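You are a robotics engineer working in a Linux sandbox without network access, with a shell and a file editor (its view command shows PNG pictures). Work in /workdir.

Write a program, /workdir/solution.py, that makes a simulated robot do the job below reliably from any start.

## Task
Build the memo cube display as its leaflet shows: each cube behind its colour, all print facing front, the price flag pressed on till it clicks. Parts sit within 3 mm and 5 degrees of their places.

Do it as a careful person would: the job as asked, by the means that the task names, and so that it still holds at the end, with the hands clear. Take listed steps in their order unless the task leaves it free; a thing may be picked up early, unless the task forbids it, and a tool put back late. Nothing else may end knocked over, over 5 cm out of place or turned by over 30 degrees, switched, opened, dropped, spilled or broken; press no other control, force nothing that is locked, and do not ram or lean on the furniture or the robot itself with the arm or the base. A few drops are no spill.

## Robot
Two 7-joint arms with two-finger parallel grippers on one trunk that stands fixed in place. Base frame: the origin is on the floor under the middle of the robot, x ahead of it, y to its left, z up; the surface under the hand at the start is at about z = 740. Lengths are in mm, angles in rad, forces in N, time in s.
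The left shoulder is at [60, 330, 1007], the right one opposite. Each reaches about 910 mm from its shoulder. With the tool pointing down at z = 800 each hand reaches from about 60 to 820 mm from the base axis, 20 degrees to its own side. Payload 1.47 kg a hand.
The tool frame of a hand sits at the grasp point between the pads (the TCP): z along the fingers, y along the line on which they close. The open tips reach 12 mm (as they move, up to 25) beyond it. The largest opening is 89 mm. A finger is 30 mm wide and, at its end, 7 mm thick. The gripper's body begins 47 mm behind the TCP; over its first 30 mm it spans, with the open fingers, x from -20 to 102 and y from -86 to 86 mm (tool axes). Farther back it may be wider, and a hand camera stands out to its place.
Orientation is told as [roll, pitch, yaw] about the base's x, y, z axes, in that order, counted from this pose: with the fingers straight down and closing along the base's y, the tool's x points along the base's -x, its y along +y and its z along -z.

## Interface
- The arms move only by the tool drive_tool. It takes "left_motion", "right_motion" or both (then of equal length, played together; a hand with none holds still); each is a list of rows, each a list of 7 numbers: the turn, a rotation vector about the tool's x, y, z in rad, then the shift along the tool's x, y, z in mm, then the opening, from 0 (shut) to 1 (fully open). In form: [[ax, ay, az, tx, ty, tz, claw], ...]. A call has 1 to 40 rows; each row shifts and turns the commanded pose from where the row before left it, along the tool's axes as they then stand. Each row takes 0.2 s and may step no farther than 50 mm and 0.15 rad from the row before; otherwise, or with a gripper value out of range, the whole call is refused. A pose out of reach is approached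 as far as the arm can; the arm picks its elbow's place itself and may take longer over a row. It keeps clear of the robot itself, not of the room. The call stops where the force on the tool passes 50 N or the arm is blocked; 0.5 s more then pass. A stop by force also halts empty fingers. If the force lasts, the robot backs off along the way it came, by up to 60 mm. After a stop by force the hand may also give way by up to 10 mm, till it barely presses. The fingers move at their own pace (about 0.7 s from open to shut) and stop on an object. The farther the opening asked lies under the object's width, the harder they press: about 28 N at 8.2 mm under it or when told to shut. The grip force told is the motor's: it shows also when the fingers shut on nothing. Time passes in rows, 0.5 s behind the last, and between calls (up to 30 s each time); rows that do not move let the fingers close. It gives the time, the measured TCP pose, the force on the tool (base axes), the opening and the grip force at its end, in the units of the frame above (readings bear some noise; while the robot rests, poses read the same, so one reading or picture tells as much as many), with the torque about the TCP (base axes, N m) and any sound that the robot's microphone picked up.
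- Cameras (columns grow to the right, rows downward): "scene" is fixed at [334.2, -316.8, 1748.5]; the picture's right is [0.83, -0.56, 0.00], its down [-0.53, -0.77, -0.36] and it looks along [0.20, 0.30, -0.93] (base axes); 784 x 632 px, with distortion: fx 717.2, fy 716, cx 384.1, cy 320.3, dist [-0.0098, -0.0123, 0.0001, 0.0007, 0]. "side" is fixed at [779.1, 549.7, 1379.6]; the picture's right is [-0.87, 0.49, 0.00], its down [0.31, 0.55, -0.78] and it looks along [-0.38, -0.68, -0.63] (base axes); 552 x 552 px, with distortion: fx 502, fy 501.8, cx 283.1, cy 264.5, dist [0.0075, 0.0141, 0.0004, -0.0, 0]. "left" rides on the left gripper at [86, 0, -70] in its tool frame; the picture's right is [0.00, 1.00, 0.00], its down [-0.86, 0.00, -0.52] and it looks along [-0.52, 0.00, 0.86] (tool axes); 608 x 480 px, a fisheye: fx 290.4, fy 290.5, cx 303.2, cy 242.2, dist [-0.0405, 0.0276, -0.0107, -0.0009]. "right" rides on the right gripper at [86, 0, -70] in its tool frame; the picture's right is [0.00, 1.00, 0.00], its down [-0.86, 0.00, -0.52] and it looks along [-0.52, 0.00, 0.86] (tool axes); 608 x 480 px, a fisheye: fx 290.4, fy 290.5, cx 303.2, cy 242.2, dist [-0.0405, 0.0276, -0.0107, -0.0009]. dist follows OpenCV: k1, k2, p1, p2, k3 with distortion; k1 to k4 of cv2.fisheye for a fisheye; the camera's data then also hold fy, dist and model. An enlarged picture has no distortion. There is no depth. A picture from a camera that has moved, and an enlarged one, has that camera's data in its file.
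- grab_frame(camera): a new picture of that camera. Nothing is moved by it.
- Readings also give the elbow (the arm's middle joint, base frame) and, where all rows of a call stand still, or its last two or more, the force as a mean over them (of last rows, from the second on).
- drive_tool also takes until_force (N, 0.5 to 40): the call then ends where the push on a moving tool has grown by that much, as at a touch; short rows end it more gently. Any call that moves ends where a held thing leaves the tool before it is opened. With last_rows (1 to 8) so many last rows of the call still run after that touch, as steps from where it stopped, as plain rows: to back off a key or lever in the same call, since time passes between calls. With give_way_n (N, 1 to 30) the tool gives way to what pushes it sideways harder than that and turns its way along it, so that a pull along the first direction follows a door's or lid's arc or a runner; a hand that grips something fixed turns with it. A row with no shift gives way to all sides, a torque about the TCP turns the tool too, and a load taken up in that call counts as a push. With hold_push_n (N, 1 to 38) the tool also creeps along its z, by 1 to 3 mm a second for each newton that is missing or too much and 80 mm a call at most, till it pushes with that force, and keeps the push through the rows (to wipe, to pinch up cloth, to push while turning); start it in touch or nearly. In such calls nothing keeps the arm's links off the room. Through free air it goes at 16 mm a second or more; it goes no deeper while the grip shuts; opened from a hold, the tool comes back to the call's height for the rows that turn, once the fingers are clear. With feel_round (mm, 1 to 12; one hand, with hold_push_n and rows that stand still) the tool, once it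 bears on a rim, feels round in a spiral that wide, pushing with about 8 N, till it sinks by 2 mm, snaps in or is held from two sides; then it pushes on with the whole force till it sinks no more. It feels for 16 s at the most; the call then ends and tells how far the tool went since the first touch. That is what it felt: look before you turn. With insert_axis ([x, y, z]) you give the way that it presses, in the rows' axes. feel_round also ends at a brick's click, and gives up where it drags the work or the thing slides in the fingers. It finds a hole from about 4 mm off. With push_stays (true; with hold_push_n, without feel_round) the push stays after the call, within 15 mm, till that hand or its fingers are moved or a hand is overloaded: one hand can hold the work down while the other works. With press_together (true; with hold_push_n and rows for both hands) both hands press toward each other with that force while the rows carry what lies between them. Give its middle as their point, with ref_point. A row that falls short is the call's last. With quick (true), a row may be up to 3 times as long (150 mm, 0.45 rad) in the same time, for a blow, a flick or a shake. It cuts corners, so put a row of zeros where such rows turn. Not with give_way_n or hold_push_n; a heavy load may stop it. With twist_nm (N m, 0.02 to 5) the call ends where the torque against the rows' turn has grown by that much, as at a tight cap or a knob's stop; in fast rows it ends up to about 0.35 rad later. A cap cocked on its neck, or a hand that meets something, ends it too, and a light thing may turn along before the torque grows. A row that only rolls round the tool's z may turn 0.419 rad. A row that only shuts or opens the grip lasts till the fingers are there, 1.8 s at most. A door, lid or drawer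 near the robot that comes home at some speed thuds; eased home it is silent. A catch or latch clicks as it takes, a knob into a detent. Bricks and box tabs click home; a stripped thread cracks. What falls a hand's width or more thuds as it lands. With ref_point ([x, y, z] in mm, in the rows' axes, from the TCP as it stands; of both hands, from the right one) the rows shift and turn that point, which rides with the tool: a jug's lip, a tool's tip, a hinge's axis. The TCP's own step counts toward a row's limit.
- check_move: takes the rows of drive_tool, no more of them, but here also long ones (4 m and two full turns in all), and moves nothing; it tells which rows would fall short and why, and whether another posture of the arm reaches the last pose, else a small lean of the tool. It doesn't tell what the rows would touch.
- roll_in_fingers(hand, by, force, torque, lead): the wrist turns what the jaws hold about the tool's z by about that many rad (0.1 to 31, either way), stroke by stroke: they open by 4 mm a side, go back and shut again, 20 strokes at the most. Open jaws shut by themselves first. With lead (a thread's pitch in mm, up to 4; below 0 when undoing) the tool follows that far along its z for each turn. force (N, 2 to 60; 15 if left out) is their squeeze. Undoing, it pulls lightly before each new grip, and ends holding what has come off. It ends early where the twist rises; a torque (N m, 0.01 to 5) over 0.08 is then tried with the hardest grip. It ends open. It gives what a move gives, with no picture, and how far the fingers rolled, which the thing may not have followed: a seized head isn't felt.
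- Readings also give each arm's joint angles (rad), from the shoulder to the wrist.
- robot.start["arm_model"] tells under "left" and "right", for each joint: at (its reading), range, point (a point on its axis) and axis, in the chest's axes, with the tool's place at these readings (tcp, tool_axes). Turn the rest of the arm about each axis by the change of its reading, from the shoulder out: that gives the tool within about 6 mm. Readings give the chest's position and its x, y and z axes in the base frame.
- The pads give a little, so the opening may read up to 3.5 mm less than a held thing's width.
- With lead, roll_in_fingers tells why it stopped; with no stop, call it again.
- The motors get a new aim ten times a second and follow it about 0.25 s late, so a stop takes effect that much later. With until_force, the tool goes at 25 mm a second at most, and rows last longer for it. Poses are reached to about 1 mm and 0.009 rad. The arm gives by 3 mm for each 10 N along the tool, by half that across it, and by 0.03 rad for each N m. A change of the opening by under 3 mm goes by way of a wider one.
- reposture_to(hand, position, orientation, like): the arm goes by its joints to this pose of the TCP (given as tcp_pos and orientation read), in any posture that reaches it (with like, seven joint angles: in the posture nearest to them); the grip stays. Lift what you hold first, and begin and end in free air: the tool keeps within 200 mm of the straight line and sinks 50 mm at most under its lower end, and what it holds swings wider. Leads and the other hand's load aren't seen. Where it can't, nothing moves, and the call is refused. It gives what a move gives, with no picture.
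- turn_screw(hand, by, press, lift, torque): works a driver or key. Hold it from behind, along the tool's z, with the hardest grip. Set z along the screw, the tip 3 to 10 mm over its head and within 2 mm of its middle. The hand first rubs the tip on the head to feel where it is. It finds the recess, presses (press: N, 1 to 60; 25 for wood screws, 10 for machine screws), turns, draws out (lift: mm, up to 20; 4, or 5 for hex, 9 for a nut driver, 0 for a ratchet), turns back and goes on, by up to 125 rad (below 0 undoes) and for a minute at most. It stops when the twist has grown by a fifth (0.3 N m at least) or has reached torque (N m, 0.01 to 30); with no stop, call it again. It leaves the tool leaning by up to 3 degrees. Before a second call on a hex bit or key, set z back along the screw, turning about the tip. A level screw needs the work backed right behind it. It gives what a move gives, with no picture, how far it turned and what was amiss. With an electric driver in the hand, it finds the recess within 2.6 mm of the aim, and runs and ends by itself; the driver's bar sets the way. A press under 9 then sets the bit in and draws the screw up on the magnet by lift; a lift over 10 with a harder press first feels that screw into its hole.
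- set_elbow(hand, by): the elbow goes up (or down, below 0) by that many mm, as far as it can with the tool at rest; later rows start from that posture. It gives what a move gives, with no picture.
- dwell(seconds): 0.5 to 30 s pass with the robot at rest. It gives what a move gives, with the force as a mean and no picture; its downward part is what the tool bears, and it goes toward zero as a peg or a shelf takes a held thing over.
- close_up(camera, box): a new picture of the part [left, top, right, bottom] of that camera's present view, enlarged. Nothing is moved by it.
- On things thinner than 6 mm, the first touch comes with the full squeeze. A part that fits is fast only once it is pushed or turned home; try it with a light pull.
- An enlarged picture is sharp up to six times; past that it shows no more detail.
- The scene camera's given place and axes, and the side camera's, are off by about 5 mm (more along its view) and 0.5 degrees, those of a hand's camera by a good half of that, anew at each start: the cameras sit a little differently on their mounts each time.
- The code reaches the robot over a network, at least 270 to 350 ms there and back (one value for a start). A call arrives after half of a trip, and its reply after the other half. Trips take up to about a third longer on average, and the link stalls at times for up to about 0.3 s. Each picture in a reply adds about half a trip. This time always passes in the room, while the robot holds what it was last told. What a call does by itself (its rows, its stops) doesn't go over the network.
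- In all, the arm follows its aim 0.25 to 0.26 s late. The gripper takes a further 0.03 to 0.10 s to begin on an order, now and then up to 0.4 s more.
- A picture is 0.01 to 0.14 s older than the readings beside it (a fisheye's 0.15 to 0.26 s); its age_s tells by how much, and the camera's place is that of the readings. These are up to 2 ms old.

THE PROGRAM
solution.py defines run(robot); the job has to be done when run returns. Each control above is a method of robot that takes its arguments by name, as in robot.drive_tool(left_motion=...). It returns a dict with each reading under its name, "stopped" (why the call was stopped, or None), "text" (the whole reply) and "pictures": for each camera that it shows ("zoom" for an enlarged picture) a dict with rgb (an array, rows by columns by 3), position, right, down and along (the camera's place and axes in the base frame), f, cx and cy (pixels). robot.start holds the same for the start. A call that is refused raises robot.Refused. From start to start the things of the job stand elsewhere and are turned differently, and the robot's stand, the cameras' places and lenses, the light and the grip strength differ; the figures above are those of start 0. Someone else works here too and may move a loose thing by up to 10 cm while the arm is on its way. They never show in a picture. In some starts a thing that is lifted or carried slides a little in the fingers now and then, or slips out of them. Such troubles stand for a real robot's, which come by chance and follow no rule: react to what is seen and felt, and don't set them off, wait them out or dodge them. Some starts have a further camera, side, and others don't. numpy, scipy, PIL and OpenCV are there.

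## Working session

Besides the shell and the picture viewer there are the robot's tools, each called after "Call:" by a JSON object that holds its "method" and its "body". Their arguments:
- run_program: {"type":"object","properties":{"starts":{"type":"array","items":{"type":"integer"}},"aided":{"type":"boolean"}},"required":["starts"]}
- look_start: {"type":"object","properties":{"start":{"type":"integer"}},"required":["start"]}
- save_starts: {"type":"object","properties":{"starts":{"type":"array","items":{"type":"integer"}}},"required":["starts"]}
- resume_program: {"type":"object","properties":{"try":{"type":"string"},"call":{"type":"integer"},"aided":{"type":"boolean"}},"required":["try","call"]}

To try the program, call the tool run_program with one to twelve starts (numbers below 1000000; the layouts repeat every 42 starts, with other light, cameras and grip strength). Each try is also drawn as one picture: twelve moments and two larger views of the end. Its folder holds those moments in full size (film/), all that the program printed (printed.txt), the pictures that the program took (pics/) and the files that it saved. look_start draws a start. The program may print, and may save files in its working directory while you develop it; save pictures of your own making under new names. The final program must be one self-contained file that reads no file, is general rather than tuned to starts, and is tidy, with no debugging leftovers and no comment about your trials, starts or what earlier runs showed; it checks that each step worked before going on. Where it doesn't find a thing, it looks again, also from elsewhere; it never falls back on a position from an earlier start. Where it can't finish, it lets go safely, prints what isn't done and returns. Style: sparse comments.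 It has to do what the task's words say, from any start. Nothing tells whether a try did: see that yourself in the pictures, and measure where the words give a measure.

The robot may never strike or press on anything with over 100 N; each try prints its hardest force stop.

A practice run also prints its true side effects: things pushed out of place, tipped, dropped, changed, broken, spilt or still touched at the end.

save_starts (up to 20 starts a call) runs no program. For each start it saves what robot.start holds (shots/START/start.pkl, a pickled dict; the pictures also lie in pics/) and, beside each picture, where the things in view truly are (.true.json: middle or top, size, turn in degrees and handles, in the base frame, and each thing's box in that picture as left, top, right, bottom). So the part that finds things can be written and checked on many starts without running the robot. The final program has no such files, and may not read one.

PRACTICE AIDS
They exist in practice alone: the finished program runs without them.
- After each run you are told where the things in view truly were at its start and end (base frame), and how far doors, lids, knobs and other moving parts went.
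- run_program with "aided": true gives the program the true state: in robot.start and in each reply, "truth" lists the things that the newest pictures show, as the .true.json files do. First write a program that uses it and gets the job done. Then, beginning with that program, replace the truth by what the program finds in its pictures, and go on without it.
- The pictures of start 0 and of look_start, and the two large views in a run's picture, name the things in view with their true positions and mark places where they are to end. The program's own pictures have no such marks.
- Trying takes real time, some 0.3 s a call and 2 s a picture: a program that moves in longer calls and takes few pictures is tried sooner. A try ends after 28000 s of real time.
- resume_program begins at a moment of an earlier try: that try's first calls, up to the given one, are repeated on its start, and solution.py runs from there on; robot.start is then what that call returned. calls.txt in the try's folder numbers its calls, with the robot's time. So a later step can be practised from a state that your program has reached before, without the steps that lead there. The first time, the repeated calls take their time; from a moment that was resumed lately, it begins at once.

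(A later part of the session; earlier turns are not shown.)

```bash
cd /workdir && cat src/60_bench.py src/50_ways.py
```

```text
# ---------------------------------------------------------------- what is where

class Bench:
    """Finds the base and the parts, and keeps track of them."""

    def __init__(self, rig):
        self.rig, self.left, self.right = rig, rig.arms['left'], rig.arms['right']
        self.base, self.whole, self.placed, self.loose = None, BASE, [], []
        self.last_seen, self.drops = collections.defaultdict(list), collections.defaultdict(list)
        self.origins, self.mistaken, self.missed = [], [], []
        self.space, self.order, self.perched = None, None, None

    def other(self, arm):
        return self.left if arm is self.right else self.right

    def nearest(self, point):
        return self.left if point[1] > 30 else self.right

    def use(self, arm):
        self.other(arm).park()
        return arm

    def overview(self):
        self.use(self.right).park()
        return self.rig.look('scene')

    def display(self):
        return [(BASE, self.base)] + [(shape, self.base @ seat) for shape, seat in self.placed]

    def known(self):
        return self.display() + self.loose

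    def holders(self):
        return [block for shape, T in self.loose + self.origins for block in holder(shape, T)]

    def note(self, shape, T):
        self.loose.append((shape, T))
        self.last_seen[shape].append(apply(T, shape.middle))

    def forget(self, T):
        self.loose = [thing for thing in self.loose if thing[1] is not T]

    def add(self, shape, seat):
        self.placed.append((shape, seat))
        pieces = BASE.pieces + [apply(seat, piece) for part, seat in self.placed for piece in part.pieces]
        self.whole = Shape('display', pieces, self.whole.colours + shape.colours, 3.0, 0.8)

    def calibrate(self, arm):
        """Fits the arm's camera to the base as seen from several sides; gives the base in this arm's readings."""
        camera, middle = self.rig.cameras[arm.side], apply(self.base, BASE.middle)
        bearing = np.arctan2(*(middle - arm.shoulder)[1::-1])
        views, drifts = [], []
        for yaw, slope, aside in ((0.7, 0.95, 0), (1.7, 1.4, -90), (1.7, 1.4, 90), (2.9, 1.15, 0), (4.1, 1.05, 0)):
            tool = arm.watching(middle, bearing + arm.sign * yaw, slope, 290) @ shift(y=aside)
            tool = at_least(shift(x=min(0, middle[0] + 70 - tool[0, 3])) @ tool, HIGH - 15)
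            arm.travel(arm.within_reach(tool), HIGH - 15)
            views.append(self.rig.zoom(arm.side, apply(self.base, BASE.corners), 25))
            drifts.append(views[-1].stated[:3, 3] - apply(arm.pose, CAMERA_AT))
        tries = [[fit(BASE, search(BASE, self.base @ turn(z=yaw), [view], (25, 25, 0, 0, 0, 5)), [view],
                      (9, 9, 5, 1, 1, 5), reach=4) for view in views] for yaw in (0, PI)]
        poses = [T for T, _ in max(tries, key=lambda fits: sum(support for _, support in fits))]
        T = remount(BASE, poses, views)
        for reach in (3, 1.5):
            T, support = fit(BASE, T, views, (20, 20, 5, 1, 1, 10), reach=reach, cameras=[camera])
        for view in views: dump(view, 'cal' + arm.side, BASE, T)
        dbg('cal', arm.side, T[:3, 3].round(1), np.degrees(rotvec(T)).round(2), round(support, 2), camera.mount[:3, 3].round(1))
        if support < 0.65:
            camera.mount = np.eye(4)
            raise Trouble('the base was not found')
        arm.camera_bias = arm.camera_bias - np.mean(drifts, axis=0)
        return shift(*-np.mean(drifts, axis=0)) @ T

    def prepare(self):
        """Finds the base and brings all cameras and both arms to agree on it."""
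        self.spot_base()
        for arm in (self.right, self.left):
            T = self.calibrate(self.use(arm))
            if arm is self.right:
                self.base = level(raised(T, TABLE - T[2, 3]))
            arm.rebias(self.base[:3, 3] - T[:3, 3])
        scene = self.overview()
        close = [self.rig.zoom('scene', apply(self.base, BASE.corners), 40)]
        seen = search(BASE, self.base, close, (28, 28, 0, 0, 0, 2))
        scene.camera.mount = inv(close[0].stated) @ self.base @ inv(seen) @ close[0].pose
        for reach in (4, 1.5):
            fit(BASE, self.base, close, [0] * 6, reach=reach, cameras=[scene.camera])
        dump(scene, 'scene')
        self.survey(scene, PARTS)

    def spot_base(self):
        """Looks for the base, with all that is in it, from above."""
        near = self.base[:3, 3] if self.placed else None
        for _, T in locate(self.overview(), self.whole, shift(z=TABLE), near=near, radius=150.0)[:3]:
            view = [self.rig.zoom('scene', apply(T, BASE.corners), 30)]
            tries = [search(self.whole, T @ turn(z=yaw), view, (20, 20, 0, 0, 0, 8)) for yaw in (0, PI)]
            T, support = best_fit(fit(self.whole, U, view, STANDING, reach=3) for U in tries)
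            dbg('spot base', round(support, 2), err(self.rig, BASE, T))
            if support > 0.45:
                self.base = T
                return
        raise Trouble('the base was not found')

    def base_in(self, view, held, yaw_slack, needed):
        """The base's pose in this view, if that share of its edges is found."""
        slack, best = (5, 5, 0.5, 0.3, 0.3, yaw_slack), (self.base, 0.0)
        for span, doubt in (((4, 4, 0, 0, 0, 2), 0), ((24, 24, 0, 0, 0, 10), 0.06)):
            T, support = fit(self.whole, search(self.whole, self.base, [view], span, held), [view], slack, held)
            best = best_fit([best, (T, support - doubt)])
            if best[1] > 0.72:
                break
        T, support = fit(BASE, best[0], [view], (0.3, 0.3, 0.1, 0.05, 0.05, 0.3), self.display()[1:] + held, reach=1.0)
        dbg('base', view.camera.name, round(best[1], 2), round(support, 2), delta(self.base, T))
        dump(view, 'base', BASE, T)
        if best[1] < needed:
            raise Trouble('the base is not where it was')
        return T

    def missing(self, shape):
        return (3 if shape is DIVIDER else 1) - sum(other is shape for other, _ in self.placed + self.loose)

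    def taken(self, shape, T):
        """Whether a known thing already fills that place."""
        points = apply(T, shape.skin)
        return any(np.mean(other.depths(apply(inv(U), points)).min(1) < 5) > 0.3 for other, U in self.known())

    def survey(self, view, shapes, near=None, radius=140.0):
        """Notes the parts that this view shows and that a closer picture bears out."""
        for shape in filter(self.missing, shapes):
            found = locate(view, shape, rest_of(shape), self.known(), near, radius)
            if near is None:
                wrong = [spot for other, spot in self.mistaken if other is shape]
                found = [(score, T) for score, T in found if all(norm(T[:2, 3] - spot) > 40 for spot in wrong)]
            for score, T in found[:self.missing(shape) + 3]:
                if score > 0.35 and self.missing(shape) and not self.taken(shape, T):
                    close = self.rig.zoom(view.camera.name, apply(T, shape.corners), 20)
                    T, support = measure(shape, T, [close], self.known(), 10.0)
                    dbg('survey', view.camera.name, shape.name, round(score, 2), round(support, 2), err(self.rig, shape, T), quiet=True)
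                    dump(close, 'survey', shape, T)
                    if support > 0.45 and score + support > 1.2 and not self.taken(shape, T):
                        self.note(shape, T)

    def sightings(self, shape, drops_first):
        """Looks ever more widely for a part; yields its pose, or None, after each close look."""
        def noted():
            while guesses := [T for other, T in self.loose if other is shape]:
                yield self.inspect(shape, guesses[0])

        fallen = (self.hunt(shape, spot) for spot in self.drops[shape][:-4:-1])
        yield from itertools.chain(fallen if drops_first else (), noted(), fallen)
        self.survey(self.overview(), PARTS)
        yield from noted()
        hints = self.last_seen[shape][:-3:-1] + self.last_seen[HEADER][-1:] * (shape is FENCE)
        spots = hints + sorted(SWEEP, key=lambda spot: norm(spot - np.mean(hints or SWEEP, axis=0)))
        for spot in spots:
            arm = self.use(self.nearest(spot))
            arm.opening = 0.0
            with contextlib.suppress(Trouble):
                arm.travel(arm.within_reach(tool_at((spot[0] - 70, spot[1] + 90 * (shape is FENCE), HIGH + 40))))
            view = self.rig.look(arm.side)
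            dump(view, 'sweep')
            self.survey(view, [shape], spot, 200.0)
            yield from noted()
        for spot in spots:
            yield self.hunt(shape, spot)

    def find(self, shape, drops_first=False):
        T = next((T for T in self.sightings(shape, drops_first) if T is not None), None)
        if T is None:
            raise Hopeless(f'the {shape.name} was not found')
        return T

    def inspect(self, shape, guess):
        """Looks from two sides at a part that should stand there; gives its pose, facing the right way."""
        arm = self.use(self.nearest(guess[:3, 3]))
        self.forget(guess)
        height = HIGH + 60 * (shape is HEADER)
        tools = [at_least(level(guess) @ grip.hold, height) for grip in top_grips(shape) if not grip.cost]
        tool = min(tools, key=arm.strain)
        views, wides, arm.opening = [], [], 0.0
        for side in (-1, 1):
            eye = apply(tool @ shift(y=150 * side), arm.camera[:3, 3])
            hidden = [other.hides(apply(inv(U) @ guess, shape.skin), apply(inv(U), eye)) for other, U in self.known()]
            arm.travel(arm.within_reach(tool @ shift(y=side * (150 if np.any(hidden, 0).mean() < 0.4 else 20))))
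            wides.append(self.rig.look(arm.side))
            views.append(self.rig.zoom(arm.side, apply(guess, shape.corners)))
        T, _ = measure(shape, guess, views, self.known())
        others = self.known() + holder(shape, T)
        T, support = fit(shape, facing(shape, T, views, others), views, LEANING, others)
        dbg('inspect', shape.name, round(support, 2), err(self.rig, shape, T))
        for view in views: dump(view, 'inspect', shape, T)
        if support < 0.45:
            self.mistaken.append((shape, guess[:2, 3]))
            return None
        if is_cube(shape) and label_ink(views, shape, T, others).max() < INK:
            return self.hunt(shape, T[:3, 3])
        if shape is FENCE:
            self.order = patch_colours(T, views, others) or self.order
        self.review(T[:3, 3], wides, [(shape, T)])
        self.note(shape, T)
        self.survey(wides[-1], [shape], T[:3, 3], 100.0)
        self.map_space(wides)
        return T

    def review(self, spot, views, others=()):
        """Measures the known parts near the spot afresh, and forgets those that have gone."""
        for shape, T in list(self.loose):
            if norm(T[:2, 3] - spot[:2]) < 130:
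                self.forget(T)
                T, support = measure(shape, T, views, [*self.known(), *others])
                dbg('  neighbour', shape.name, round(support, 2), err(self.rig, shape, T))
                if support > 0.4:
                    self.loose.append((shape, T))

    def map_space(self, views):
        self.space = FreeSpace([*views, self.rig.look('scene')], self.known() + self.holders())

    def circle(self, spot, distance):
        """Takes a hand's camera round the spot; yields its name at each stop."""
        arm = self.use(self.nearest(spot))
        arm.opening, bearing = 0.0, np.arctan2(*(spot - arm.shoulder)[1::-1])
        for yaw in (0.6, 2.3, 4.0):
            tool = arm.watching(spot, bearing + arm.sign * yaw, 1.1, distance)
            tool = shift(*unit((spot - tool[:3, 3]) * (1, 1, 0)) * -25) @ tool
            beyond = apply(tool, [(0, 0, 0), CAMERA_AT])[:, 0].max() - 740
            with contextlib.suppress(Trouble):
                arm.travel(arm.within_reach(at_least(shift(x=-max(beyond, 0)) @ tool, HIGH)))
            yield arm.side

    def hunt(self, shape, spot):
        """Looks round a spot for a part that may lie any way; gives its pose."""
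        spot = np.array([*spot[:2], TABLE + 15])
        wides = [self.rig.look(camera) for camera in self.circle(spot, 360)]
        self.review(spot, wides)
        known = self.known()
        guesses = [guess for score, guess in tumbled(wides, shape, spot, known)[:2] if score > 0.35]
        for view in wides: dump(view, 'hunt', shape, (guesses + [self.base])[0], known=known, spot=spot)
        if self.perched is not None:
            guesses, self.perched = [self.perched, *guesses], None
        for guess in guesses:
            dbg('hunt', shape.name, err(self.rig, shape, guess), np.degrees(np.arccos(guess[2, 2])).round())
            views = [self.rig.zoom(camera, apply(guess, shape.corners), 15)
                     for camera in self.circle(apply(guess, shape.middle), 230 + shape.radius / 2)]
            T, support = measure_fallen(shape, guess, views, known)
            dbg('hunted', round(support, 2), err(self.rig, shape, T), np.degrees(np.arccos(T[2, 2])).round())
            for view in views: dump(view, 'hunted', shape, T, known=known, guess=guess)
            if support > 0.5:
                self.note(shape, T)
                self.map_space(wides)
                return T
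        return None

    def check(self, arm, shape, T, others):
        """Sees that the part, unless it is hidden, is still at T; gives its pose afresh."""
        view, others = [self.rig.zoom(arm.side, apply(T, shape.corners))], others + holder(shape, T)
        if Outline(view[0], shape, T, others).count < 20:
            return T
        frame = shift(*apply(T, shape.middle))
        U = search(shape, T, view, (3, 3, 0, 0, 0, 2), others, frame)
        U, support = fit(shape, U, view, (2, 2, 0.3, 0.4, 0.4, 2), others, frame)
        dbg('check', round(support, 2), delta(T, U))
        dump(view[0], 'check', shape, U)
        if support < 0.45:
            raise Trouble(f'the {shape.name} has moved')
        return U

    def post(self, arm):
        """Brings the other hand to where its camera sees the face of the plate that the arm holds."""
        shape, T, watcher = arm.load, arm.carried, self.other(arm)
        options, spine = [], [(0, 0, 0), (0, 0, -120), (0, 0, -247)]
        limb = apply(arm.pose, [(0, 0, 0), CAMERA_AT, (0, 0, -120), (0, 0, -247)])
        limb = np.vstack([limb, (limb[3] + arm.shoulder) / 2 + 150 * UP])
        wanted, watcher.opening = np.vstack([apply(T, shape.points[::5]), apply(self.base, BASE.points[::20])]), OPEN
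        for yaw, (slope, distance, lean) in itertools.product(np.arange(0, 2 * PI, PI / 12), POSTS):
            eye = T[:3, 3] - distance * apply(turn(z=yaw) @ turn(y=slope), (1, 0, 0))
            station = tool_at((0, 0, 0), yaw, lean)
            station = at_least(shift(*eye - apply(station, watcher.camera[:3, 3])) @ station, HIGH - 15)
            own = apply(station, spine)
            gap = norm(np.linspace(own, apply(watcher.pose, spine), 8)[..., None, :] - limb).min()
            if (gap > 190 and watcher.spare_reach(station) > 20 and norm(watcher.wrist(station)) > 290
                    and own[:, 0].min() > 190 and own[:, 0].max() < 660 and watcher.sign * (own[2] - limb[3])[1] > 60):
                cost = 6 * np.cos(yaw - yaw_of(T)) ** 2 + max(0, 280 - gap) / 50 + distance / 400
                unseen = 1 - self.rig.preview(watcher.side, station).sees(wanted).mean()
                options.append((cost + 8 * unseen + watcher.strain(station), station))
        for cost, station in sorted(options, key=lambda option: option[0])[:3]:
            dbg('post', round(cost, 1), station[:3, 3].round(), round(heading(station), 2), len(options))
            with contextlib.suppress(Trouble):
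                watcher.travel(station)
                return watcher
        dbg('NO POST')
        return None

    def views_of_base(self, arm, watcher, shape, T, needed=0.4):
        """Measures the base afresh; gives pictures of it and of the part at T that agree on its place."""
        points = np.vstack([apply(self.base, BASE.corners), apply(T, shape.corners)])
        views = [self.rig.zoom(arm.side, points)]
        self.base = self.base_in(views[0], [(shape, T)], 3, needed)
        if watcher:
            view = self.rig.zoom(watcher.side, points, 18)
            with contextlib.suppress(Trouble):
                view.stated = self.base @ inv(self.base_in(view, [(shape, T)], 1, 0.5)) @ view.stated
                views.append(view)
        return views


# ---------------------------------------------------------------- ways to hold and to fit the parts

PARTS = (*CUBES.values(), HEADER, FLAG, FENCE, DIVIDER)
SEATS = {FENCE: shift(0, FENCE_Y, FLOOR), HEADER: shift(0, HEADER_Y, FLOOR),
         FLAG: shift(TAB_X, HEADER_Y, FLOOR + HEADER_TOP)}
STANDING = (10, 10, 1, 0.5, 0.5, 10)
LEANING = (10, 10, 1, 4, 0.5, 10)
SWEEP = list(grid((420, 660), (-400, -170, 60, 290), [TABLE]).reshape(-1, 3))
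# Where the watching hand's camera may stand: the slope of its sight, its distance and the tool's lean.
POSTS = ((0.45, 620, 0.5), (0.45, 620, 0.15), (0.55, 480, 0.45), (0.55, 480, 0.0), (0.65, 400, 0.35), (0.65, 400, 0.0))

# A part goes in through gates, its leading end first. A gate gives how far the part keeps off the wall at that end,
# the heights of both ends over the seat (before it, after it, and under which it is passed), the force that ends
# a try, and two ways to try beside.
Gate = collections.namedtuple('Gate', 'inward before after passed force ways')
ALONG, ACROSS, LEAD, TRAIL = np.array([(1, 0, 0), (0, 1, 1), (0, 1, 0.1), (0, 0, 1)])
GATES = {DIVIDER: [Gate(1.5, (29, 29), (21, 21), (24.5, 24.5), 3, (ACROSS, ALONG)),
                   Gate(0, (21, 21), (5, 5), (7.5, 7.5), 5, (ALONG, ACROSS)),
                   Gate(-0.3, (5, 5), (-4, -4), (2.2, 2.2), 4, (-ALONG, TRAIL))],
         FENCE: [Gate(0, (26, 36), (19, 29), (22, 34), 2, (LEAD, ALONG)),
                 Gate(0, (17, 27), (14, 18), (22, 22), 5, (TRAIL, ALONG))],
         HEADER: [Gate(2, (26, 32), (19, 25), (22, 29), 2.5, (ACROSS, ALONG)),
                  Gate(0, (19, 26), (12, 19), (17, 22), 2.5, (TRAIL, ALONG)),
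                  Gate(0, (16, 16), (-6, -6), (2.2, 2.2), 8, (ACROSS, ALONG))],
         FLAG: [Gate(0, (13, 13), (2, 2), (6.5, 6.5), 3, (ACROSS, ALONG))],
         **{cube: [Gate(0, (32, 32), (26, 26), (28, 28), 4, (ALONG, TRAIL)),
                   Gate(0, (26, 26), (18, 18), (21, 21), 4, (ACROSS, ALONG)),
                   Gate(0, (18, 18), (-7, -7), (2.2, 2.2), 8, (ALONG, ACROSS))] for cube in CUBES.values()}}
WIDE = 2.3
PECKS = [(0, 0), (0.8, 0), (-0.8, 0), (0, 0.8), (0, -0.8), (1.6, 0), (-1.6, 0), (0.8, 1), (-0.8, -1), (-0.8, 1), (0.8, -1)]


def is_cube(shape):
    return shape in CUBES.values()


def rest_of(shape):
    return shift(z=TABLE + 6 * (shape in HOLDERS))


def stands(shape, T):
    return T[2, 2] > 0.99 and abs(T[2, 3] - rest_of(shape)[2, 3]) < 4


def holder(shape, T):
    return [(HOLDERS[shape], level(T))] if shape in HOLDERS and stands(shape, T) else []


def resting(shape, T, spot):
    """The pose in which a part lies on the table at the spot, with the side up that is uppermost in T."""
    top = max([*T[:3, :3].T, *-T[:3, :3].T], key=lambda axis: axis[2])
    T = turn(*unit(np.cross(top, UP)) * np.arccos(min(top[2], 1))) @ T
    return shift(*(spot - apply(T, shape.middle))[:2], TABLE - apply(T, shape.corners)[:, 2].min()) @ T


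# A way to hold a part: the tool's pose in its frame, the width between the pads and the side that the hand comes from.
Grip = collections.namedtuple('Grip', 'cost hold width side')


def top_grips(shape):
    def grip(cost, x, z, yaw, lean=0.0):
        return Grip(cost, tool_at((x, 0, z), yaw, lean) @ shift(z=-fingertip(shape.thickness)), shape.thickness, UP)

    if is_cube(shape):
        return [grip(20 * abs(lean) + (z - 28) / 4, 0, z + 12 * abs(lean), yaw, lean)
                for yaw in (0, PI / 2, PI, -PI / 2) for lean in (0, -0.15, 0.15, -0.3, 0.3) for z in (28, 34, 39)]
    if shape is FENCE:
        ends = [grip(5 - 2 * end + 10 * lean + abs(x - 99) / 4, end * x * np.cos(yaw), 13, yaw, -end * lean)
                for yaw in (0, PI) for end in (1, -1) for x in (99, 104, 109) for lean in (0.1, 0.2, 0.3, 0.4, 0.5)]
        return ends + [grip(0, x, 14, yaw) for x in BAYS[1:3] for yaw in (0, PI)]
    depth, aside = {DIVIDER: (14, 12), HEADER: (84, -30), FLAG: (20, 0)}[shape]
    return [grip(20 * abs(lean) + 10 * bool(x), x, depth + 16 * abs(lean), yaw, lean)
            for x in {0, aside} for yaw in (0, PI) for lean in (0, -0.15, 0.15, -0.3, 0.3, -0.45, 0.45)]


def side_grips(shape):
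    """The grips for a part that lies on its side; a plate is taken by its edges."""
    def grip(cost, x, z, width, depth, yaw, roll=0.0):
        hold = tool_at((x, 0, z), yaw, PI / 2) @ turn(z=roll) @ shift(z=depth - fingertip(width))
        return Grip(cost, hold, width, -hold[:3, 2])

    faces, ends = (PI / 2, -PI / 2), (0, PI)
    if is_cube(shape):
        return [grip(-depth / 4, 0, 21, shape.thickness, depth, yaw) for yaw in faces + ends for depth in (0, -10)]
    if shape is FLAG:
        return [grip(0, 0, -1, 32, 6, yaw) for yaw in faces] + [grip(0, 0, -1, 18, 0, yaw) for yaw in ends]
    if shape is HEADER:
        return [grip(0, TAB_X, HEADER_TOP + 17.5, 20, 1.5, yaw) for yaw in faces]
    if shape is FENCE:
        return [grip(abs(x) / 10, x, 12, 24, 1.5, yaw, roll) for x in (*BAYS, -110, 110) for yaw in faces for roll in faces]
    return ([grip(0, 0, 12, 70, 1.5, yaw) for yaw in faces]
            + [grip(5, -24, 16.5, 33, 1.5, yaw, roll) for yaw in faces for roll in faces])


def by_edges(shape, grip):
    return grip.side is not UP and shape in HOLDERS


def slide(T, views, others, span=60):
    """The fence's pose moved along its length, which its edges tell poorly, till it covers its colours."""
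    half = int(FENCE.high[0])
    points = apply(T, grid(range(-half - span, half + span + 1), [0], range(2, 24, 4)).reshape(-1, 3))
    votes = sum((view.shows(FENCE.colours + COLOURS, points) - view.shows(['wood', 'white'], points))
                * view.sees(points, others) for view in views)
    scores = np.convolve(votes.reshape(-1, 6).sum(1), np.ones(2 * half + 1), 'valid')
    steps = np.arange(-span, span + 1)
    return T @ shift(steps[np.argmax(scores - np.abs(steps) / 10)])


def measure(shape, guess, views, others, span=6.0):
    """The pose of a part that stands near the guess, and the share of its edges that were found."""
    fits, spans = [], [(span, span, 0, 0, 0, min(100 * span / shape.radius, 15))]
    if shape in HOLDERS:
        spans += [(max(shape.radius / 4, 14), 2, 0, 8, 0, 0), (0, 4, 0, 5, 0, 4)]
    for yaw in (0, PI) if shape in (DIVIDER, HEADER) else (0,):
        T = pose((*guess[:2, 3], 0), (0, 0, yaw_of(guess) + yaw)) @ rest_of(shape)
        for play in spans:
            T = search(shape, T, views, play, others + holder(shape, T))
        if shape is FENCE:
            T = slide(fit(shape, T, views, LEANING, others + holder(shape, T))[0], views, others)
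        fits.append(fit(shape, T, views, LEANING if shape in HOLDERS else STANDING, others + holder(shape, T)))
    return best_fit(fits)


def measure_held(shape, T, views, others, slack, frame):
    """The pose of a part that may have slid in the fingers, and the share of its edges that were found."""
    fits = [fit(shape, T, views, slack, others, frame)]
    for sunk in (0, 10, 20) if slack[2] > 0.2 else ():
        U = raised(T, -sunk)
        for span in ((12, 0, 12, 0, 14, 0), (3, 0, 3, 0, 3, 0)):
            U = search(shape, U, views[-1:], np.multiply(span, slack > 0.2), others, frame, shape is HEADER)
        U, support = fit(shape, U, views, slack, others, frame)
        fits.append((U, support - 0.06 * bool(sunk)))
    return best_fit(fits)


def measure_fallen(shape, T, views, others):
    """The pose of a part that lies any way near T, and the share of its edges that were found."""
    centre = shape.skin.mean(0)

    def refine(T, reach):
        return fit(shape, T, views, (5, 5, 5, 10, 10, 10), others, T @ shift(*centre), reach)

    T = refine(T, 4.0)[0]
    if shape is FENCE:
        T = slide(T, views, others)
    if shape is FLAG:
        flips = [refine(T @ about((0, 0, 9), turn(quarters * PI / 2)), 3.0) for quarters in range(4)]
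    else:
        flips = [refine(T @ about(centre, turn(*PI * axis)), 3.0) for axis in np.eye(4, 3)]
    dbg('flips', [round(support, 2) for _, support in flips])
    T, support = best_fit(flips)
    if is_cube(shape):
        T = label_side(shape, T, views, others)
    return T if shape in (DIVIDER, HEADER) else facing(shape, T, views, others), support
```

```bash
cd /workdir && cat src/40_rig.py src/10_geom.py
```

```text
# ---------------------------------------------------------------- the robot

DOWN = np.diag([-1.0, 1.0, -1.0, 1.0])
OPEN, HIGH, CAMERA_AT = 89.0, 945.0, (86.2, 0.0, -70.0)


class Trouble(Exception):
    """A step did not work."""


class Hopeless(Trouble):
    """Another try would not help."""


class Astray(Trouble):
    """A part has ended up somewhere near a spot."""

    def __init__(self, text, spot):
        super().__init__(text)
        self.spot = spot


def tool_at(at, yaw=0.0, lean=0.0):
    """The tool pointing down, its camera looking toward `yaw` and raised by `lean`."""
    return shift(*at) @ turn(z=yaw) @ turn(y=-lean) @ DOWN


def heading(tool):
    return np.arctan2(-tool[0, 1], tool[1, 1])


def raised(T, by):
    return shift(z=by) @ T


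def at_least(T, height):
    return raised(T, max(0.0, height - T[2, 3]))


class Rig:
    """The robot's readings, cameras and arms."""

    def __init__(self, robot):
        self.robot, self.readings, self.snaps = robot, dict(robot.start), 0
        self.cameras = {name: Camera(name, picture) for name, picture in robot.start['pictures'].items()}
        self.arms = {side: Arm(self, side) for side in ('left', 'right')}

    def call(self, name, **arguments):
        try:
            reply = getattr(self.robot, name)(**arguments)
        except self.robot.Refused as refusal:
            raise Trouble(f'{name} was refused: {refusal}')
        self.readings.update(reply)
        self.snaps += any(line.startswith('heard') and 'snap' in line for line in reply['text'].splitlines())
        dbg('  sound', sound(self)) if sound(self) else None
        return reply

    def view(self, picture, camera):
        view = View(picture, self.cameras[camera])
        if camera in self.arms:
            view.stated[:3, 3] += self.arms[camera].camera_bias
        for arm in self.arms.values():
            own = arm.side == camera
            shape = (fingers_shape if own else hand_shape)(round(arm.width))
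            view.blockers.append((shape, arm.pose, 1.0 if own else 3.0))
        return view

    def preview(self, camera, tool=None):
        """A view with no picture: what the camera has in sight, a hand's from that pose of its tool."""
        view = View(self.cameras[camera].lens, self.cameras[camera])
        if camera in self.arms:
            arm = self.arms[camera]
            tool = arm.pose if tool is None else tool
            view.stated, view.blockers = tool @ arm.camera, [(fingers_shape(round(arm.opening)), tool, 4.0)]
        return view

    def look(self, camera):
        return self.view(self.call('grab_frame', camera=camera)['pictures'][camera], camera)

    def zoom(self, camera, points, margin=12.0):
        """An enlarged picture that holds these points, as far as the camera shows them."""
        blank = self.preview(camera)
        size, reach = np.array([blank.width, blank.height]), 0.78 * blank.focal[0] if camera in self.arms else np.inf
        pixels = np.clip(np.clip(blank.project(points), size / 2 - reach, size / 2 + reach), 0, size)
        half = np.ptp(pixels, axis=0) / 2 + margin * blank.scale(np.mean(points, axis=0))
        half = np.minimum(np.maximum(half, max(half.max() * 0.6, size[0] / 12)), size / 2)
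        middle = np.clip((pixels.min(0) + pixels.max(0)) / 2, half, size - half)
        part = [int(v) for v in (*(middle - half), *(middle + half))]
        return self.view(self.call('close_up', camera=camera, box=part)['pictures']['zoom'], camera)


class Arm:
    """One arm; the biases make its readings, its camera's and those of the other arm agree."""

    def __init__(self, rig, side):
        self.rig, self.side, self.bias, self.camera_bias = rig, side, np.zeros(3), np.zeros(3)
        self.sign = 1 if side == 'left' else -1
        self.shoulder = np.array(rig.readings['chest position']) + rig.readings['arm_model'][side]['point'][0]
        self.camera = inv(self.pose) @ View(rig.cameras[side].lens, None).stated
        self.camera[:3, 3] = CAMERA_AT
        self.aim, self.opening, self.load, self.held, self.span = self.pose, OPEN, None, None, 0.0
        self.home = tool_at((300, self.sign * 520, 1080), self.sign * 1.2)

    def reading(self, name):
        return np.array(self.rig.readings[f'{self.side}_{name}'], float)

    @property
    def pose(self):
        T = shift(*self.reading('tcp_pos') + self.bias)
        T[:3, :3] = Rotation.from_euler('xyz', self.reading('orientation')).as_matrix()
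        return T @ DOWN

    @property
    def width(self):
        return float(np.clip(self.reading('width'), 0, OPEN))

    @property
    def carried(self):
        return self.pose @ self.held

    def rebias(self, by):
        self.bias, self.camera_bias, self.aim = self.bias + by, self.camera_bias + by, shift(*by) @ self.aim

    def wrist(self, tool):
        return apply(tool, (0, 0, -247)) - self.shoulder

    def spare_reach(self, tool):
        wrist = self.wrist(tool)
        return 645 - np.hypot(norm(wrist[:2]) - 76 * max(-tool[2, 2], 0), wrist[2])

    def within_reach(self, tool):
        """The pose, drawn toward the shoulder as far as it has to be."""
        while self.spare_reach(tool) < 12:
            tool = shift(*unit(self.wrist(tool)[:2]) * -4) @ tool
        return tool

    def last_joint(self, tool):
        """Where the last joint would stand with the tool there, and the tool's turn on the way."""
        now = self.reading('joint angles')[6]
        forearm = self.wrist(self.aim) + self.shoulder - self.reading('elbow')
        bearings = [np.arctan2(v[1], v[0]) for v in (forearm, self.wrist(tool))]
        swing = wrap(bearings[1] - bearings[0])
        joint = wrap(now + self.sign * (heading(tool) - heading(self.aim) - swing) + 0.1) - 0.1
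        return joint, self.sign * (joint - now) + swing

    def strain(self, tool):
        return 12 * max(0, abs(self.last_joint(tool)[0]) - 2.75) + max(0, 25 - self.spare_reach(tool)) / 5

    def drive(self, poses, **options):
        """One call through these poses, a row each; tells why it was stopped, if it was."""
        rows, start, last = [], self.aim, self.aim
        for T in poses:
            step, last = inv(last) @ T, T
            rows.append([float(v) for v in (*rotvec(step), *step[:3, 3], np.clip(self.opening / OPEN, 0, 1))])
        stopped = self.rig.call('drive_tool', **{f'{self.side}_motion': rows}, **options)['stopped']
        if stopped and 'until_force' in options:
            way = (last - self.aim)[:3, 3]
            last = between(self.aim, last, way @ (self.pose - self.aim)[:3, 3] / (way @ way))
        elif stopped or 'hold_push_n' in options:
            last = self.pose
        distance, angle = apart(last, self.pose)
        self.aim = self.pose if distance > 5 + 0.8 * norm(self.reading('ft_force')) or angle > 0.05 else last
        self.check_hold(start)
        return stopped

    def check_hold(self, start):
        if self.load and self.width < self.span - 2 - self.span / 15:
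            name, self.load, back = self.load.name, None, (start - self.pose)[:3, 3]
            dbg('LOST', name, self.pose[:3, 3].round(), self.width, tail(self.rig))
            raise Astray(f'the {name} slipped out of the fingers', self.pose[:3, 3] + unit(back) * min(norm(back), 60))

    @staticmethod
    def path(start, goal, step, spin=None):
        """Even steps from start to goal; spin is the turn about the vertical on the way."""
        if spin is None:
            spin = wrap(heading(goal) - heading(start))
        rest = rotvec(inv(turn(z=spin) @ start) @ goal)
        way = goal[:3, 3] - start[:3, 3]
        count = max(1, int(np.ceil(max(norm(way) / step, (abs(spin) + norm(rest)) / 0.14))))
        poses = [turn(z=spin * t) @ start @ turn(*(rest * t)) for t in np.arange(1, count + 1) / count]
        for i, T in enumerate(poses):
            T[:3, 3] = start[:3, 3] + way * (i + 1) / count
        return poses

    def follow(self, poses, **options):
        """Drives through the poses; tells whether the tool got to the last."""
        for i in range(0, len(poses), 40):
            if self.drive(poses[i:i + 40], **options):
                return False
        distance, angle = apart(poses[-1], self.pose)
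        return distance < 10 and angle < 0.05

    def line(self, goal, step=30.0, **options):
        return self.follow(self.path(self.aim, goal, step), **options)

    def through(self, stops):
        """Goes through these poses, which may point any way."""
        legs = [self.path(start, goal, 30.0, 0.0) for start, goal in zip([self.aim, *stops], stops)]
        if not self.follow(sum(legs, []) + stops[-1:]):
            raise Trouble(f'the {self.side} hand could not turn')
        dbg('through', self.side, self.reading('joint angles'), self.reading('elbow'))

    def feel(self, goal, step, leeway=3.0):
        """Goes to the goal so slowly that a touch can stop it; tells whether one did, within the leeway."""
        touched = not self.line(goal, step, until_force=4)
        if touched and apart(goal, self.pose)[0] > leeway:
            raise Trouble(f'the {self.side} hand met something')
        return touched

    def travel(self, goal, height=HIGH):
        """Goes up to that height, over to the goal and down; wide turns are made away from the table's back."""
        for attempt in range(4):
            if self.aim[2, 3] > HIGH - 80:
                self.raise_elbow()
            joint, spin = self.last_joint(goal)
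            if attempt == 2 and abs(joint) > 2.6:
                spin -= self.sign * np.sign(joint) * 2 * PI
            stops = [at_least(T, height) for T in (self.aim, self.aim, goal, goal)]
            if abs(spin) > 0.6:
                stops[1:3] = [shift(x=min(0, 540 - T[0, 3])) @ T for T in stops[1:3]]
            poses, last = [], self.aim
            for i, T in enumerate([*map(self.within_reach, stops), goal]):
                if max(apart(last, T)) > 0.01 or i == 2:
                    poses += self.path(last, T, 45.0, spin if i == 2 else None)
                    last = T
            if self.follow(poses + [goal]):
                dbg('  at', self.side[0], goal[:3, 3].round(), round(joint, 2), self.reading('joint angles'), quiet=True)
                return
            dbg('travel short', self.side, goal[:3, 3].round(), apart(goal, self.pose), round(joint, 2), self.reading('joint angles'), self.rig.readings['stopped'])
            if self.rig.readings['stopped']:
                break
            self.unwind()
        raise Trouble(f'the {self.side} hand did not get to {goal[:3, 3].round()}')

    def park(self):
        if apart(self.pose, self.home)[0] > 20:
            self.travel(self.home, HIGH + 40)
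            self.unwind()

    def unwind(self):
        """Swings the shoulder round to its other posture if that is farther from the joints' limits."""
        if np.abs(self.reading('joint angles')[[0, 2]]).sum() > PI + 0.5:
            self.line(self.within_reach(at_least(self.aim, HIGH + 120)))
            joints = self.reading('joint angles')
            joints[:3] = wrap(joints[0] + PI), -joints[1], wrap(joints[2] + PI)
            with contextlib.suppress(Trouble):
                self.rig.call('reposture_to', hand=self.side, position=self.reading('tcp_pos').tolist(),
                              orientation=self.reading('orientation').tolist(), like=joints.tolist())
                self.aim = self.pose
                dbg('  unwound', self.side, self.reading('joint angles'), quiet=True)

    def raise_elbow(self):
        """Brings the elbow back over the line from the shoulder to the wrist."""
        aside = unit(np.cross(self.wrist(self.aim), UP)) @ (self.reading('elbow') - self.shoulder)
        if abs(aside) > 70:
            with contextlib.suppress(Trouble):
                self.rig.call('set_elbow', hand=self.side, by=300.0)
                self.aim = self.pose
                dbg('  elbow', round(aside), self.reading('joint angles'), quiet=True)

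    def settle(self, goal, points):
        """Moves to the goal so that these points (tool frame) stand over their places."""
        self.follow(self.path(self.aim, goal, 15.0) + [goal])
        for gain in (0.8, 0.5, 0.3):
            want, now = apply(goal, points).mean(0), apply(self.pose, points).mean(0)
            twist = rotvec(goal @ inv(self.pose))
            dbg('  settle', (want - now).round(2), (twist * 1000).round(1), quiet=True)
            if norm(want - now) < 0.8 and norm(twist) < 0.009 or norm(self.reading('ft_force')) > 8:
                break
            self.line(pose(now + gain * (want - now), gain * twist) @ shift(*-now) @ self.aim)

    def grip(self, opening):
        self.opening = opening
        self.drive([self.aim])

    def watching(self, point, yaw, slope, distance):
        """The tool pose whose camera looks at the point, toward `yaw` and down by `slope`."""
        tool = tool_at((0, 0, 0), yaw, np.arctan2(self.camera[2, 2], -self.camera[0, 2]) - slope)
        tool[:3, 3] = point - apply(tool @ self.camera, (0, 0, distance))
        return tool
"""Builds the memo cube display: dividers, fence, cubes, header board, price flag."""
import collections
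import contextlib
import functools
import itertools

import cv2
import numpy as np
from numpy.linalg import inv
from scipy.optimize import least_squares
from scipy.spatial import ConvexHull
from scipy.spatial.transform import Rotation

PI = np.pi
UP = np.array([0.0, 0.0, 1.0])


# ---------------------------------------------------------------- poses

def pose(at=(0, 0, 0), turn=(0, 0, 0)):
    T = np.eye(4)
    T[:3, :3] = Rotation.from_rotvec(turn).as_matrix()
    T[:3, 3] = at
    return T


def shift(x=0.0, y=0.0, z=0.0):
    return pose((x, y, z))


def turn(x=0.0, y=0.0, z=0.0):
    return pose(turn=(x, y, z))


def apply(T, points):
    return np.asarray(points, float) @ T[:3, :3].T + T[:3, 3]


def rotvec(T):
    return Rotation.from_matrix(T[:3, :3]).as_rotvec()


def yaw_of(T):
    return np.arctan2(T[1, 0], T[0, 0])


def norm(v):
    return np.linalg.norm(v, axis=-1)


def unit(v):
    return v / np.maximum(norm(v), 1e-9)[..., None]


def wrap(angle):
    return (angle + PI) % (2 * PI) - PI


def level(T):
    return pose(T[:3, 3], (0, 0, yaw_of(T)))


def about(point, motion):
    return shift(*point) @ motion @ shift(*-np.asarray(point))


def between(A, B, share):
    D = inv(A) @ B
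    return A @ pose(D[:3, 3] * share, rotvec(D) * share)


def grid(*axes):
    return np.stack(np.meshgrid(*axes, indexing='ij'), -1).astype(float)


def best_fit(fits):
    """Of these pairs of a pose and its support, the best."""
    return max(fits, key=lambda found: found[1])


def apart(A, B):
    """Distance and angle between two poses."""
    D = inv(A) @ B
    return norm(D[:3, 3]), norm(rotvec(D))


# ---------------------------------------------------------------- shapes

def box(x0, x1, y0, y1, z0, z1):
    return np.array(list(itertools.product((x0, x1), (y0, y1), (z0, z1))), float)


def slab(outline, half=1.5):
    """A plate in the x-z plane; a third number gives a corner's own half thickness."""
    return np.array([(p[0], side * (p[2] if len(p) > 2 else half), p[1])
                     for p in outline for side in (-1, 1)], float)


class Shape:
    """A union of convex pieces, with sample points on its edges and faces; the real edges may be off by `play`."""

    def __init__(self, name, pieces, colours=(), step=2.0, play=0.4):
        self.name, self.pieces, self.colours, self.play = name, pieces, colours, play
        self.thickness = np.ptp(pieces[-1][:, 1])
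        self.corners = np.vstack(pieces)
        self.low, self.high = self.corners.min(0), self.corners.max(0)
        self.middle, self.radius = (self.low + self.high) / 2, norm(self.high - self.low) / 2
        hulls = [ConvexHull(p) for p in pieces]
        planes = [np.unique(h.equations.round(6), axis=0) for h in hulls]
        self.planes = np.vstack(planes)
        self.first = np.cumsum([0] + [len(p) for p in planes[:-1]])
        edges = np.vstack([self._edge_samples(h, step) for h in hulls])
        edges = edges[(self.depths(edges[:, :3]) < 0.1).sum(1) == 1]
        self.points, self.tangents, self.normal_a, self.normal_b = np.split(edges, 4, axis=1)
        self.sharp = (self.normal_a * self.normal_b).sum(1) < 0.6
        faces = np.vstack([self._face_samples(h, 2.5 * step) for h in hulls])
        faces = faces[self.depths(faces[:, :3] + 0.2 * faces[:, 3:]).min(1) > 0]
        self.skin, self.skin_normals = faces[:, :3], faces[:, 3:]

    @staticmethod
    def _edge_samples(hull, step):
        rows = []
        for i, corners in enumerate(hull.simplices):
            for k, j in enumerate(hull.neighbors[i]):
                a, b = hull.equations[i, :3], hull.equations[j, :3]
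                if j > i and a @ b < 0.999:
                    p, q = hull.points[np.delete(corners, k)]
                    n = max(1, round(norm(q - p) / step))
                    rows += [[*(p + (q - p) * (m + 0.5) / n), *unit(q - p), *a, *b] for m in range(n)]
        return np.array(rows)

    @staticmethod
    def _face_samples(hull, step):
        rows, rng = [], np.random.default_rng(0)
        for corners, plane in zip(hull.points[hull.simplices], hull.equations):
            area = norm(np.cross(corners[1] - corners[0], corners[2] - corners[0])) / 2
            for weights in rng.dirichlet((1, 1, 1), int(area / step ** 2 + rng.random())):
                rows.append([*(weights @ corners), *plane[:3]])
        return np.array(rows).reshape(-1, 6)

    def depths(self, points):
        """How far each point lies outside each piece (negative inside)."""
        return np.maximum.reduceat(points @ self.planes[:, :3].T + self.planes[:, 3], self.first, axis=1)

    def hides(self, points, eye, grow=-0.05):
        """Which points this shape hides from the eye; both in the shape's frame."""
        normals = self.planes[:, :3].astype(np.float32)
        start = points.astype(np.float32) @ normals.T + np.float32(self.planes[:, 3] - grow)
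        change = np.float32(normals @ eye + self.planes[:, 3] - grow) - start
        at = -start / np.where(np.abs(change) < 1e-6, 1e-6, change)
        enter = np.maximum.reduceat(np.where(change < -1e-6, at, 0), self.first, axis=1)
        leave = np.minimum.reduceat(np.where(change < -1e-6, 1, at), self.first, axis=1)
        return (np.maximum(enter, 0) < np.minimum(leave, 1)).any(1)


# Each part's frame: origin under its middle, x to the right and y to the back as seen from its front.
TABLE = 740.0
PITCH, FLOOR, RIM, SLOT_FLOOR = 55.55, 11.0, 35.0, 8.0
FENCE_Y, BACK_Y, HEADER_Y, SLOT_Y = -37.5, 16.6, 42.45, (-46.8, 24.0)
TAB_X, HEADER_TOP = 65.0, 115.0


def make_base():
    end, wall, front, back, foot = 118.5, 109.85, -52.0, 52.5, 3.0
    pieces = [box(-end, end, front, back, foot, SLOT_FLOOR), box(-wall, wall, front, SLOT_Y[0], SLOT_FLOOR, FLOOR),
              box(-wall, wall, SLOT_Y[1], HEADER_Y - 2, SLOT_FLOOR, RIM),
              box(-wall, wall, HEADER_Y + 2, back, SLOT_FLOOR, RIM)]
    sides = [-wall, -PITCH - 2, -PITCH + 2, -2, 2, PITCH - 2, PITCH + 2, wall]
    for x0, x1 in zip(sides[::2], sides[1::2]):
        pieces += [box(x0, x1, SLOT_Y[0], BACK_Y, SLOT_FLOOR, FLOOR), box(x0, x1, BACK_Y, SLOT_Y[1], SLOT_FLOOR, RIM)]
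    for side in (-1, 1):
        pieces += [box(side * wall, side * end, front, FENCE_Y - 2, SLOT_FLOOR, RIM),
                   box(side * wall, side * end, FENCE_Y + 2, back, SLOT_FLOOR, RIM),
                   box(side * 114.2, side * end, FENCE_Y - 2, FENCE_Y + 2, SLOT_FLOOR, RIM),
                   box(side * 100.5, side * wall, HEADER_Y - 2, HEADER_Y + 2, SLOT_FLOOR, RIM)]
    return Shape('base', pieces, ('white', 'grey'), 3.0)


def make_divider():
    """Its x runs from the back end to the notched front end."""
    return Shape('divider', [
        slab([(-33.7, 0, 0.6), (33.7, 0, 0.6), (35, 2), (35, 15), (-35, 15), (-35, 2)]),
        slab([(-35, 15), (24.5, 15), (24.5, 29), (22.5, 33), (-35, 33)]),
        slab([(28.5, 15), (35, 15), (35, 33), (30.5, 33), (28.5, 29)])], ('dark', 'grey'), 1.5)


def make_fence():
    sides = [-113.5, -PITCH - 2, -PITCH + 2, -2, 2, PITCH - 2, PITCH + 2, 113.5]
    pieces = [box(-113.5, 113.5, -1.5, 1.5, 12, 24)]
    for x0, x1 in zip(sides[::2], sides[1::2]):
        pieces.append(slab([(x0 + 1.6, 0), (x1 - 1.6, 0), (x1, 3), (x1, 12), (x0, 12), (x0, 3)]))
    return Shape('fence', pieces, ('dark', 'grey'))


def make_header():
    tab = slab([(-10, 0), (10, 0), (10, 7), (8.2, 10, 0.6), (-8.2, 10, 0.6), (-10, 7)]) + (TAB_X, 0, HEADER_TOP)
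    board = slab([(-98.5, 0, 0.6), (98.5, 0, 0.6), (100, 2), (100, HEADER_TOP), (-100, HEADER_TOP), (-100, 2)])
    return Shape('header', [board, tab], ('teal',), 2.5)


def make_flag():
    angles = np.linspace(-1.16, PI + 1.16, 24)
    return Shape('flag', [box(-16, 16, -9, 9, 0, 18),
                          slab([(24 * np.cos(a), 40 + 24 * np.sin(a)) for a in angles], 1.2)], ('orange',), 1.5)


BASE, DIVIDER, FENCE, HEADER, FLAG = make_base(), make_divider(), make_fence(), make_header(), make_flag()
COLOURS = ('yellow', 'blue', 'green', 'pink')
CUBES = {c: Shape(c + ' cube', [box(-25.3, 25.3, -25.3, 25.3, 0.2, 49.8)], (c,)) for c in COLOURS}
# The piece of its holder that hides a plate's foot, in the plate's frame.
HOLDERS = {shape: Shape('holder', [box(-half, half, side * 2, side * 19, -6, top) for side in (-1, 1)], step=6.0)
           for shape, half, top in ((DIVIDER, 27.5, 10), (FENCE, 85, 12), (HEADER, 85, 12))}
BAYS = (-83.45, -27.8, 27.8, 83.45)
SIGN = Shape('sign', HEADER.pieces + [piece + (TAB_X, 0, HEADER_TOP) for piece in FLAG.pieces])

# Where a part shows which way it faces: the notch, the patches, the lettering.
MARKS = {DIVIDER: grid(np.arange(21, 32, 0.4), [-1.6, 1.6], range(22, 27)),
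         FENCE: grid(range(-108, 109, 2), [-1.6], [15, 17, 19]),
         HEADER: grid(range(-70, 71, 2), [-1.6], range(82, 104, 3)),
         FLAG: grid(np.arange(-15, 15, 0.7), [-1.6], range(34, 47))}
MARKS = {shape: points.reshape(-1, 3) for shape, points in MARKS.items()}


def fingertip(width):
    """How far the tips reach beyond the TCP at this opening."""
    return np.sqrt(55.0 ** 2 - (width / 2 - 8.5) ** 2) - 29.6


@functools.lru_cache(None)
def hand_shape(width):
    """The gripper in its tool frame; the pads come first, the hand camera last."""
    tip, gap = fingertip(width), width / 2
    swing = gap * 0.8
    knuckle = [(gap + 1, tip - 42), (gap + 14, tip - 36), (gap + 23, tip - 51), (53 + swing, tip - 57 - swing / 3),
               (53 + swing, tip - 66 - swing / 3), (45, -85), (8, -60)]
    pads, links = [], []
    for side in (-1, 1):
        pads.append(box(-16, 16, side * gap, side * (gap + 6), tip - 42, tip))
        links += [box(-8.5, 8.5, side * (gap + 6), side * (gap + 13), tip - 44, tip - 8),
                  np.array([(x, side * y, z) for x in (-12, 12) for y, z in knuckle])]
    body = [np.vstack([box(-20, 22, -53, 53, -47, -47), box(-22, 37, -53, 53, -125, -125)]),
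            box(-46, -20, -20, 20, -118, -78), box(-45, 45, -45, 45, -290, -125),
            np.vstack([box(72, 102, -15, 15, -90, -58), box(25, 35, -6, 6, -118, -106)])]
    return Shape('hand', pads + links + body, step=2.5)


@functools.lru_cache(None)
def fingers_shape(width):
    """The gripper as its own camera sees it."""
    return Shape('fingers', hand_shape(width).pieces[:7], step=20.0)
```

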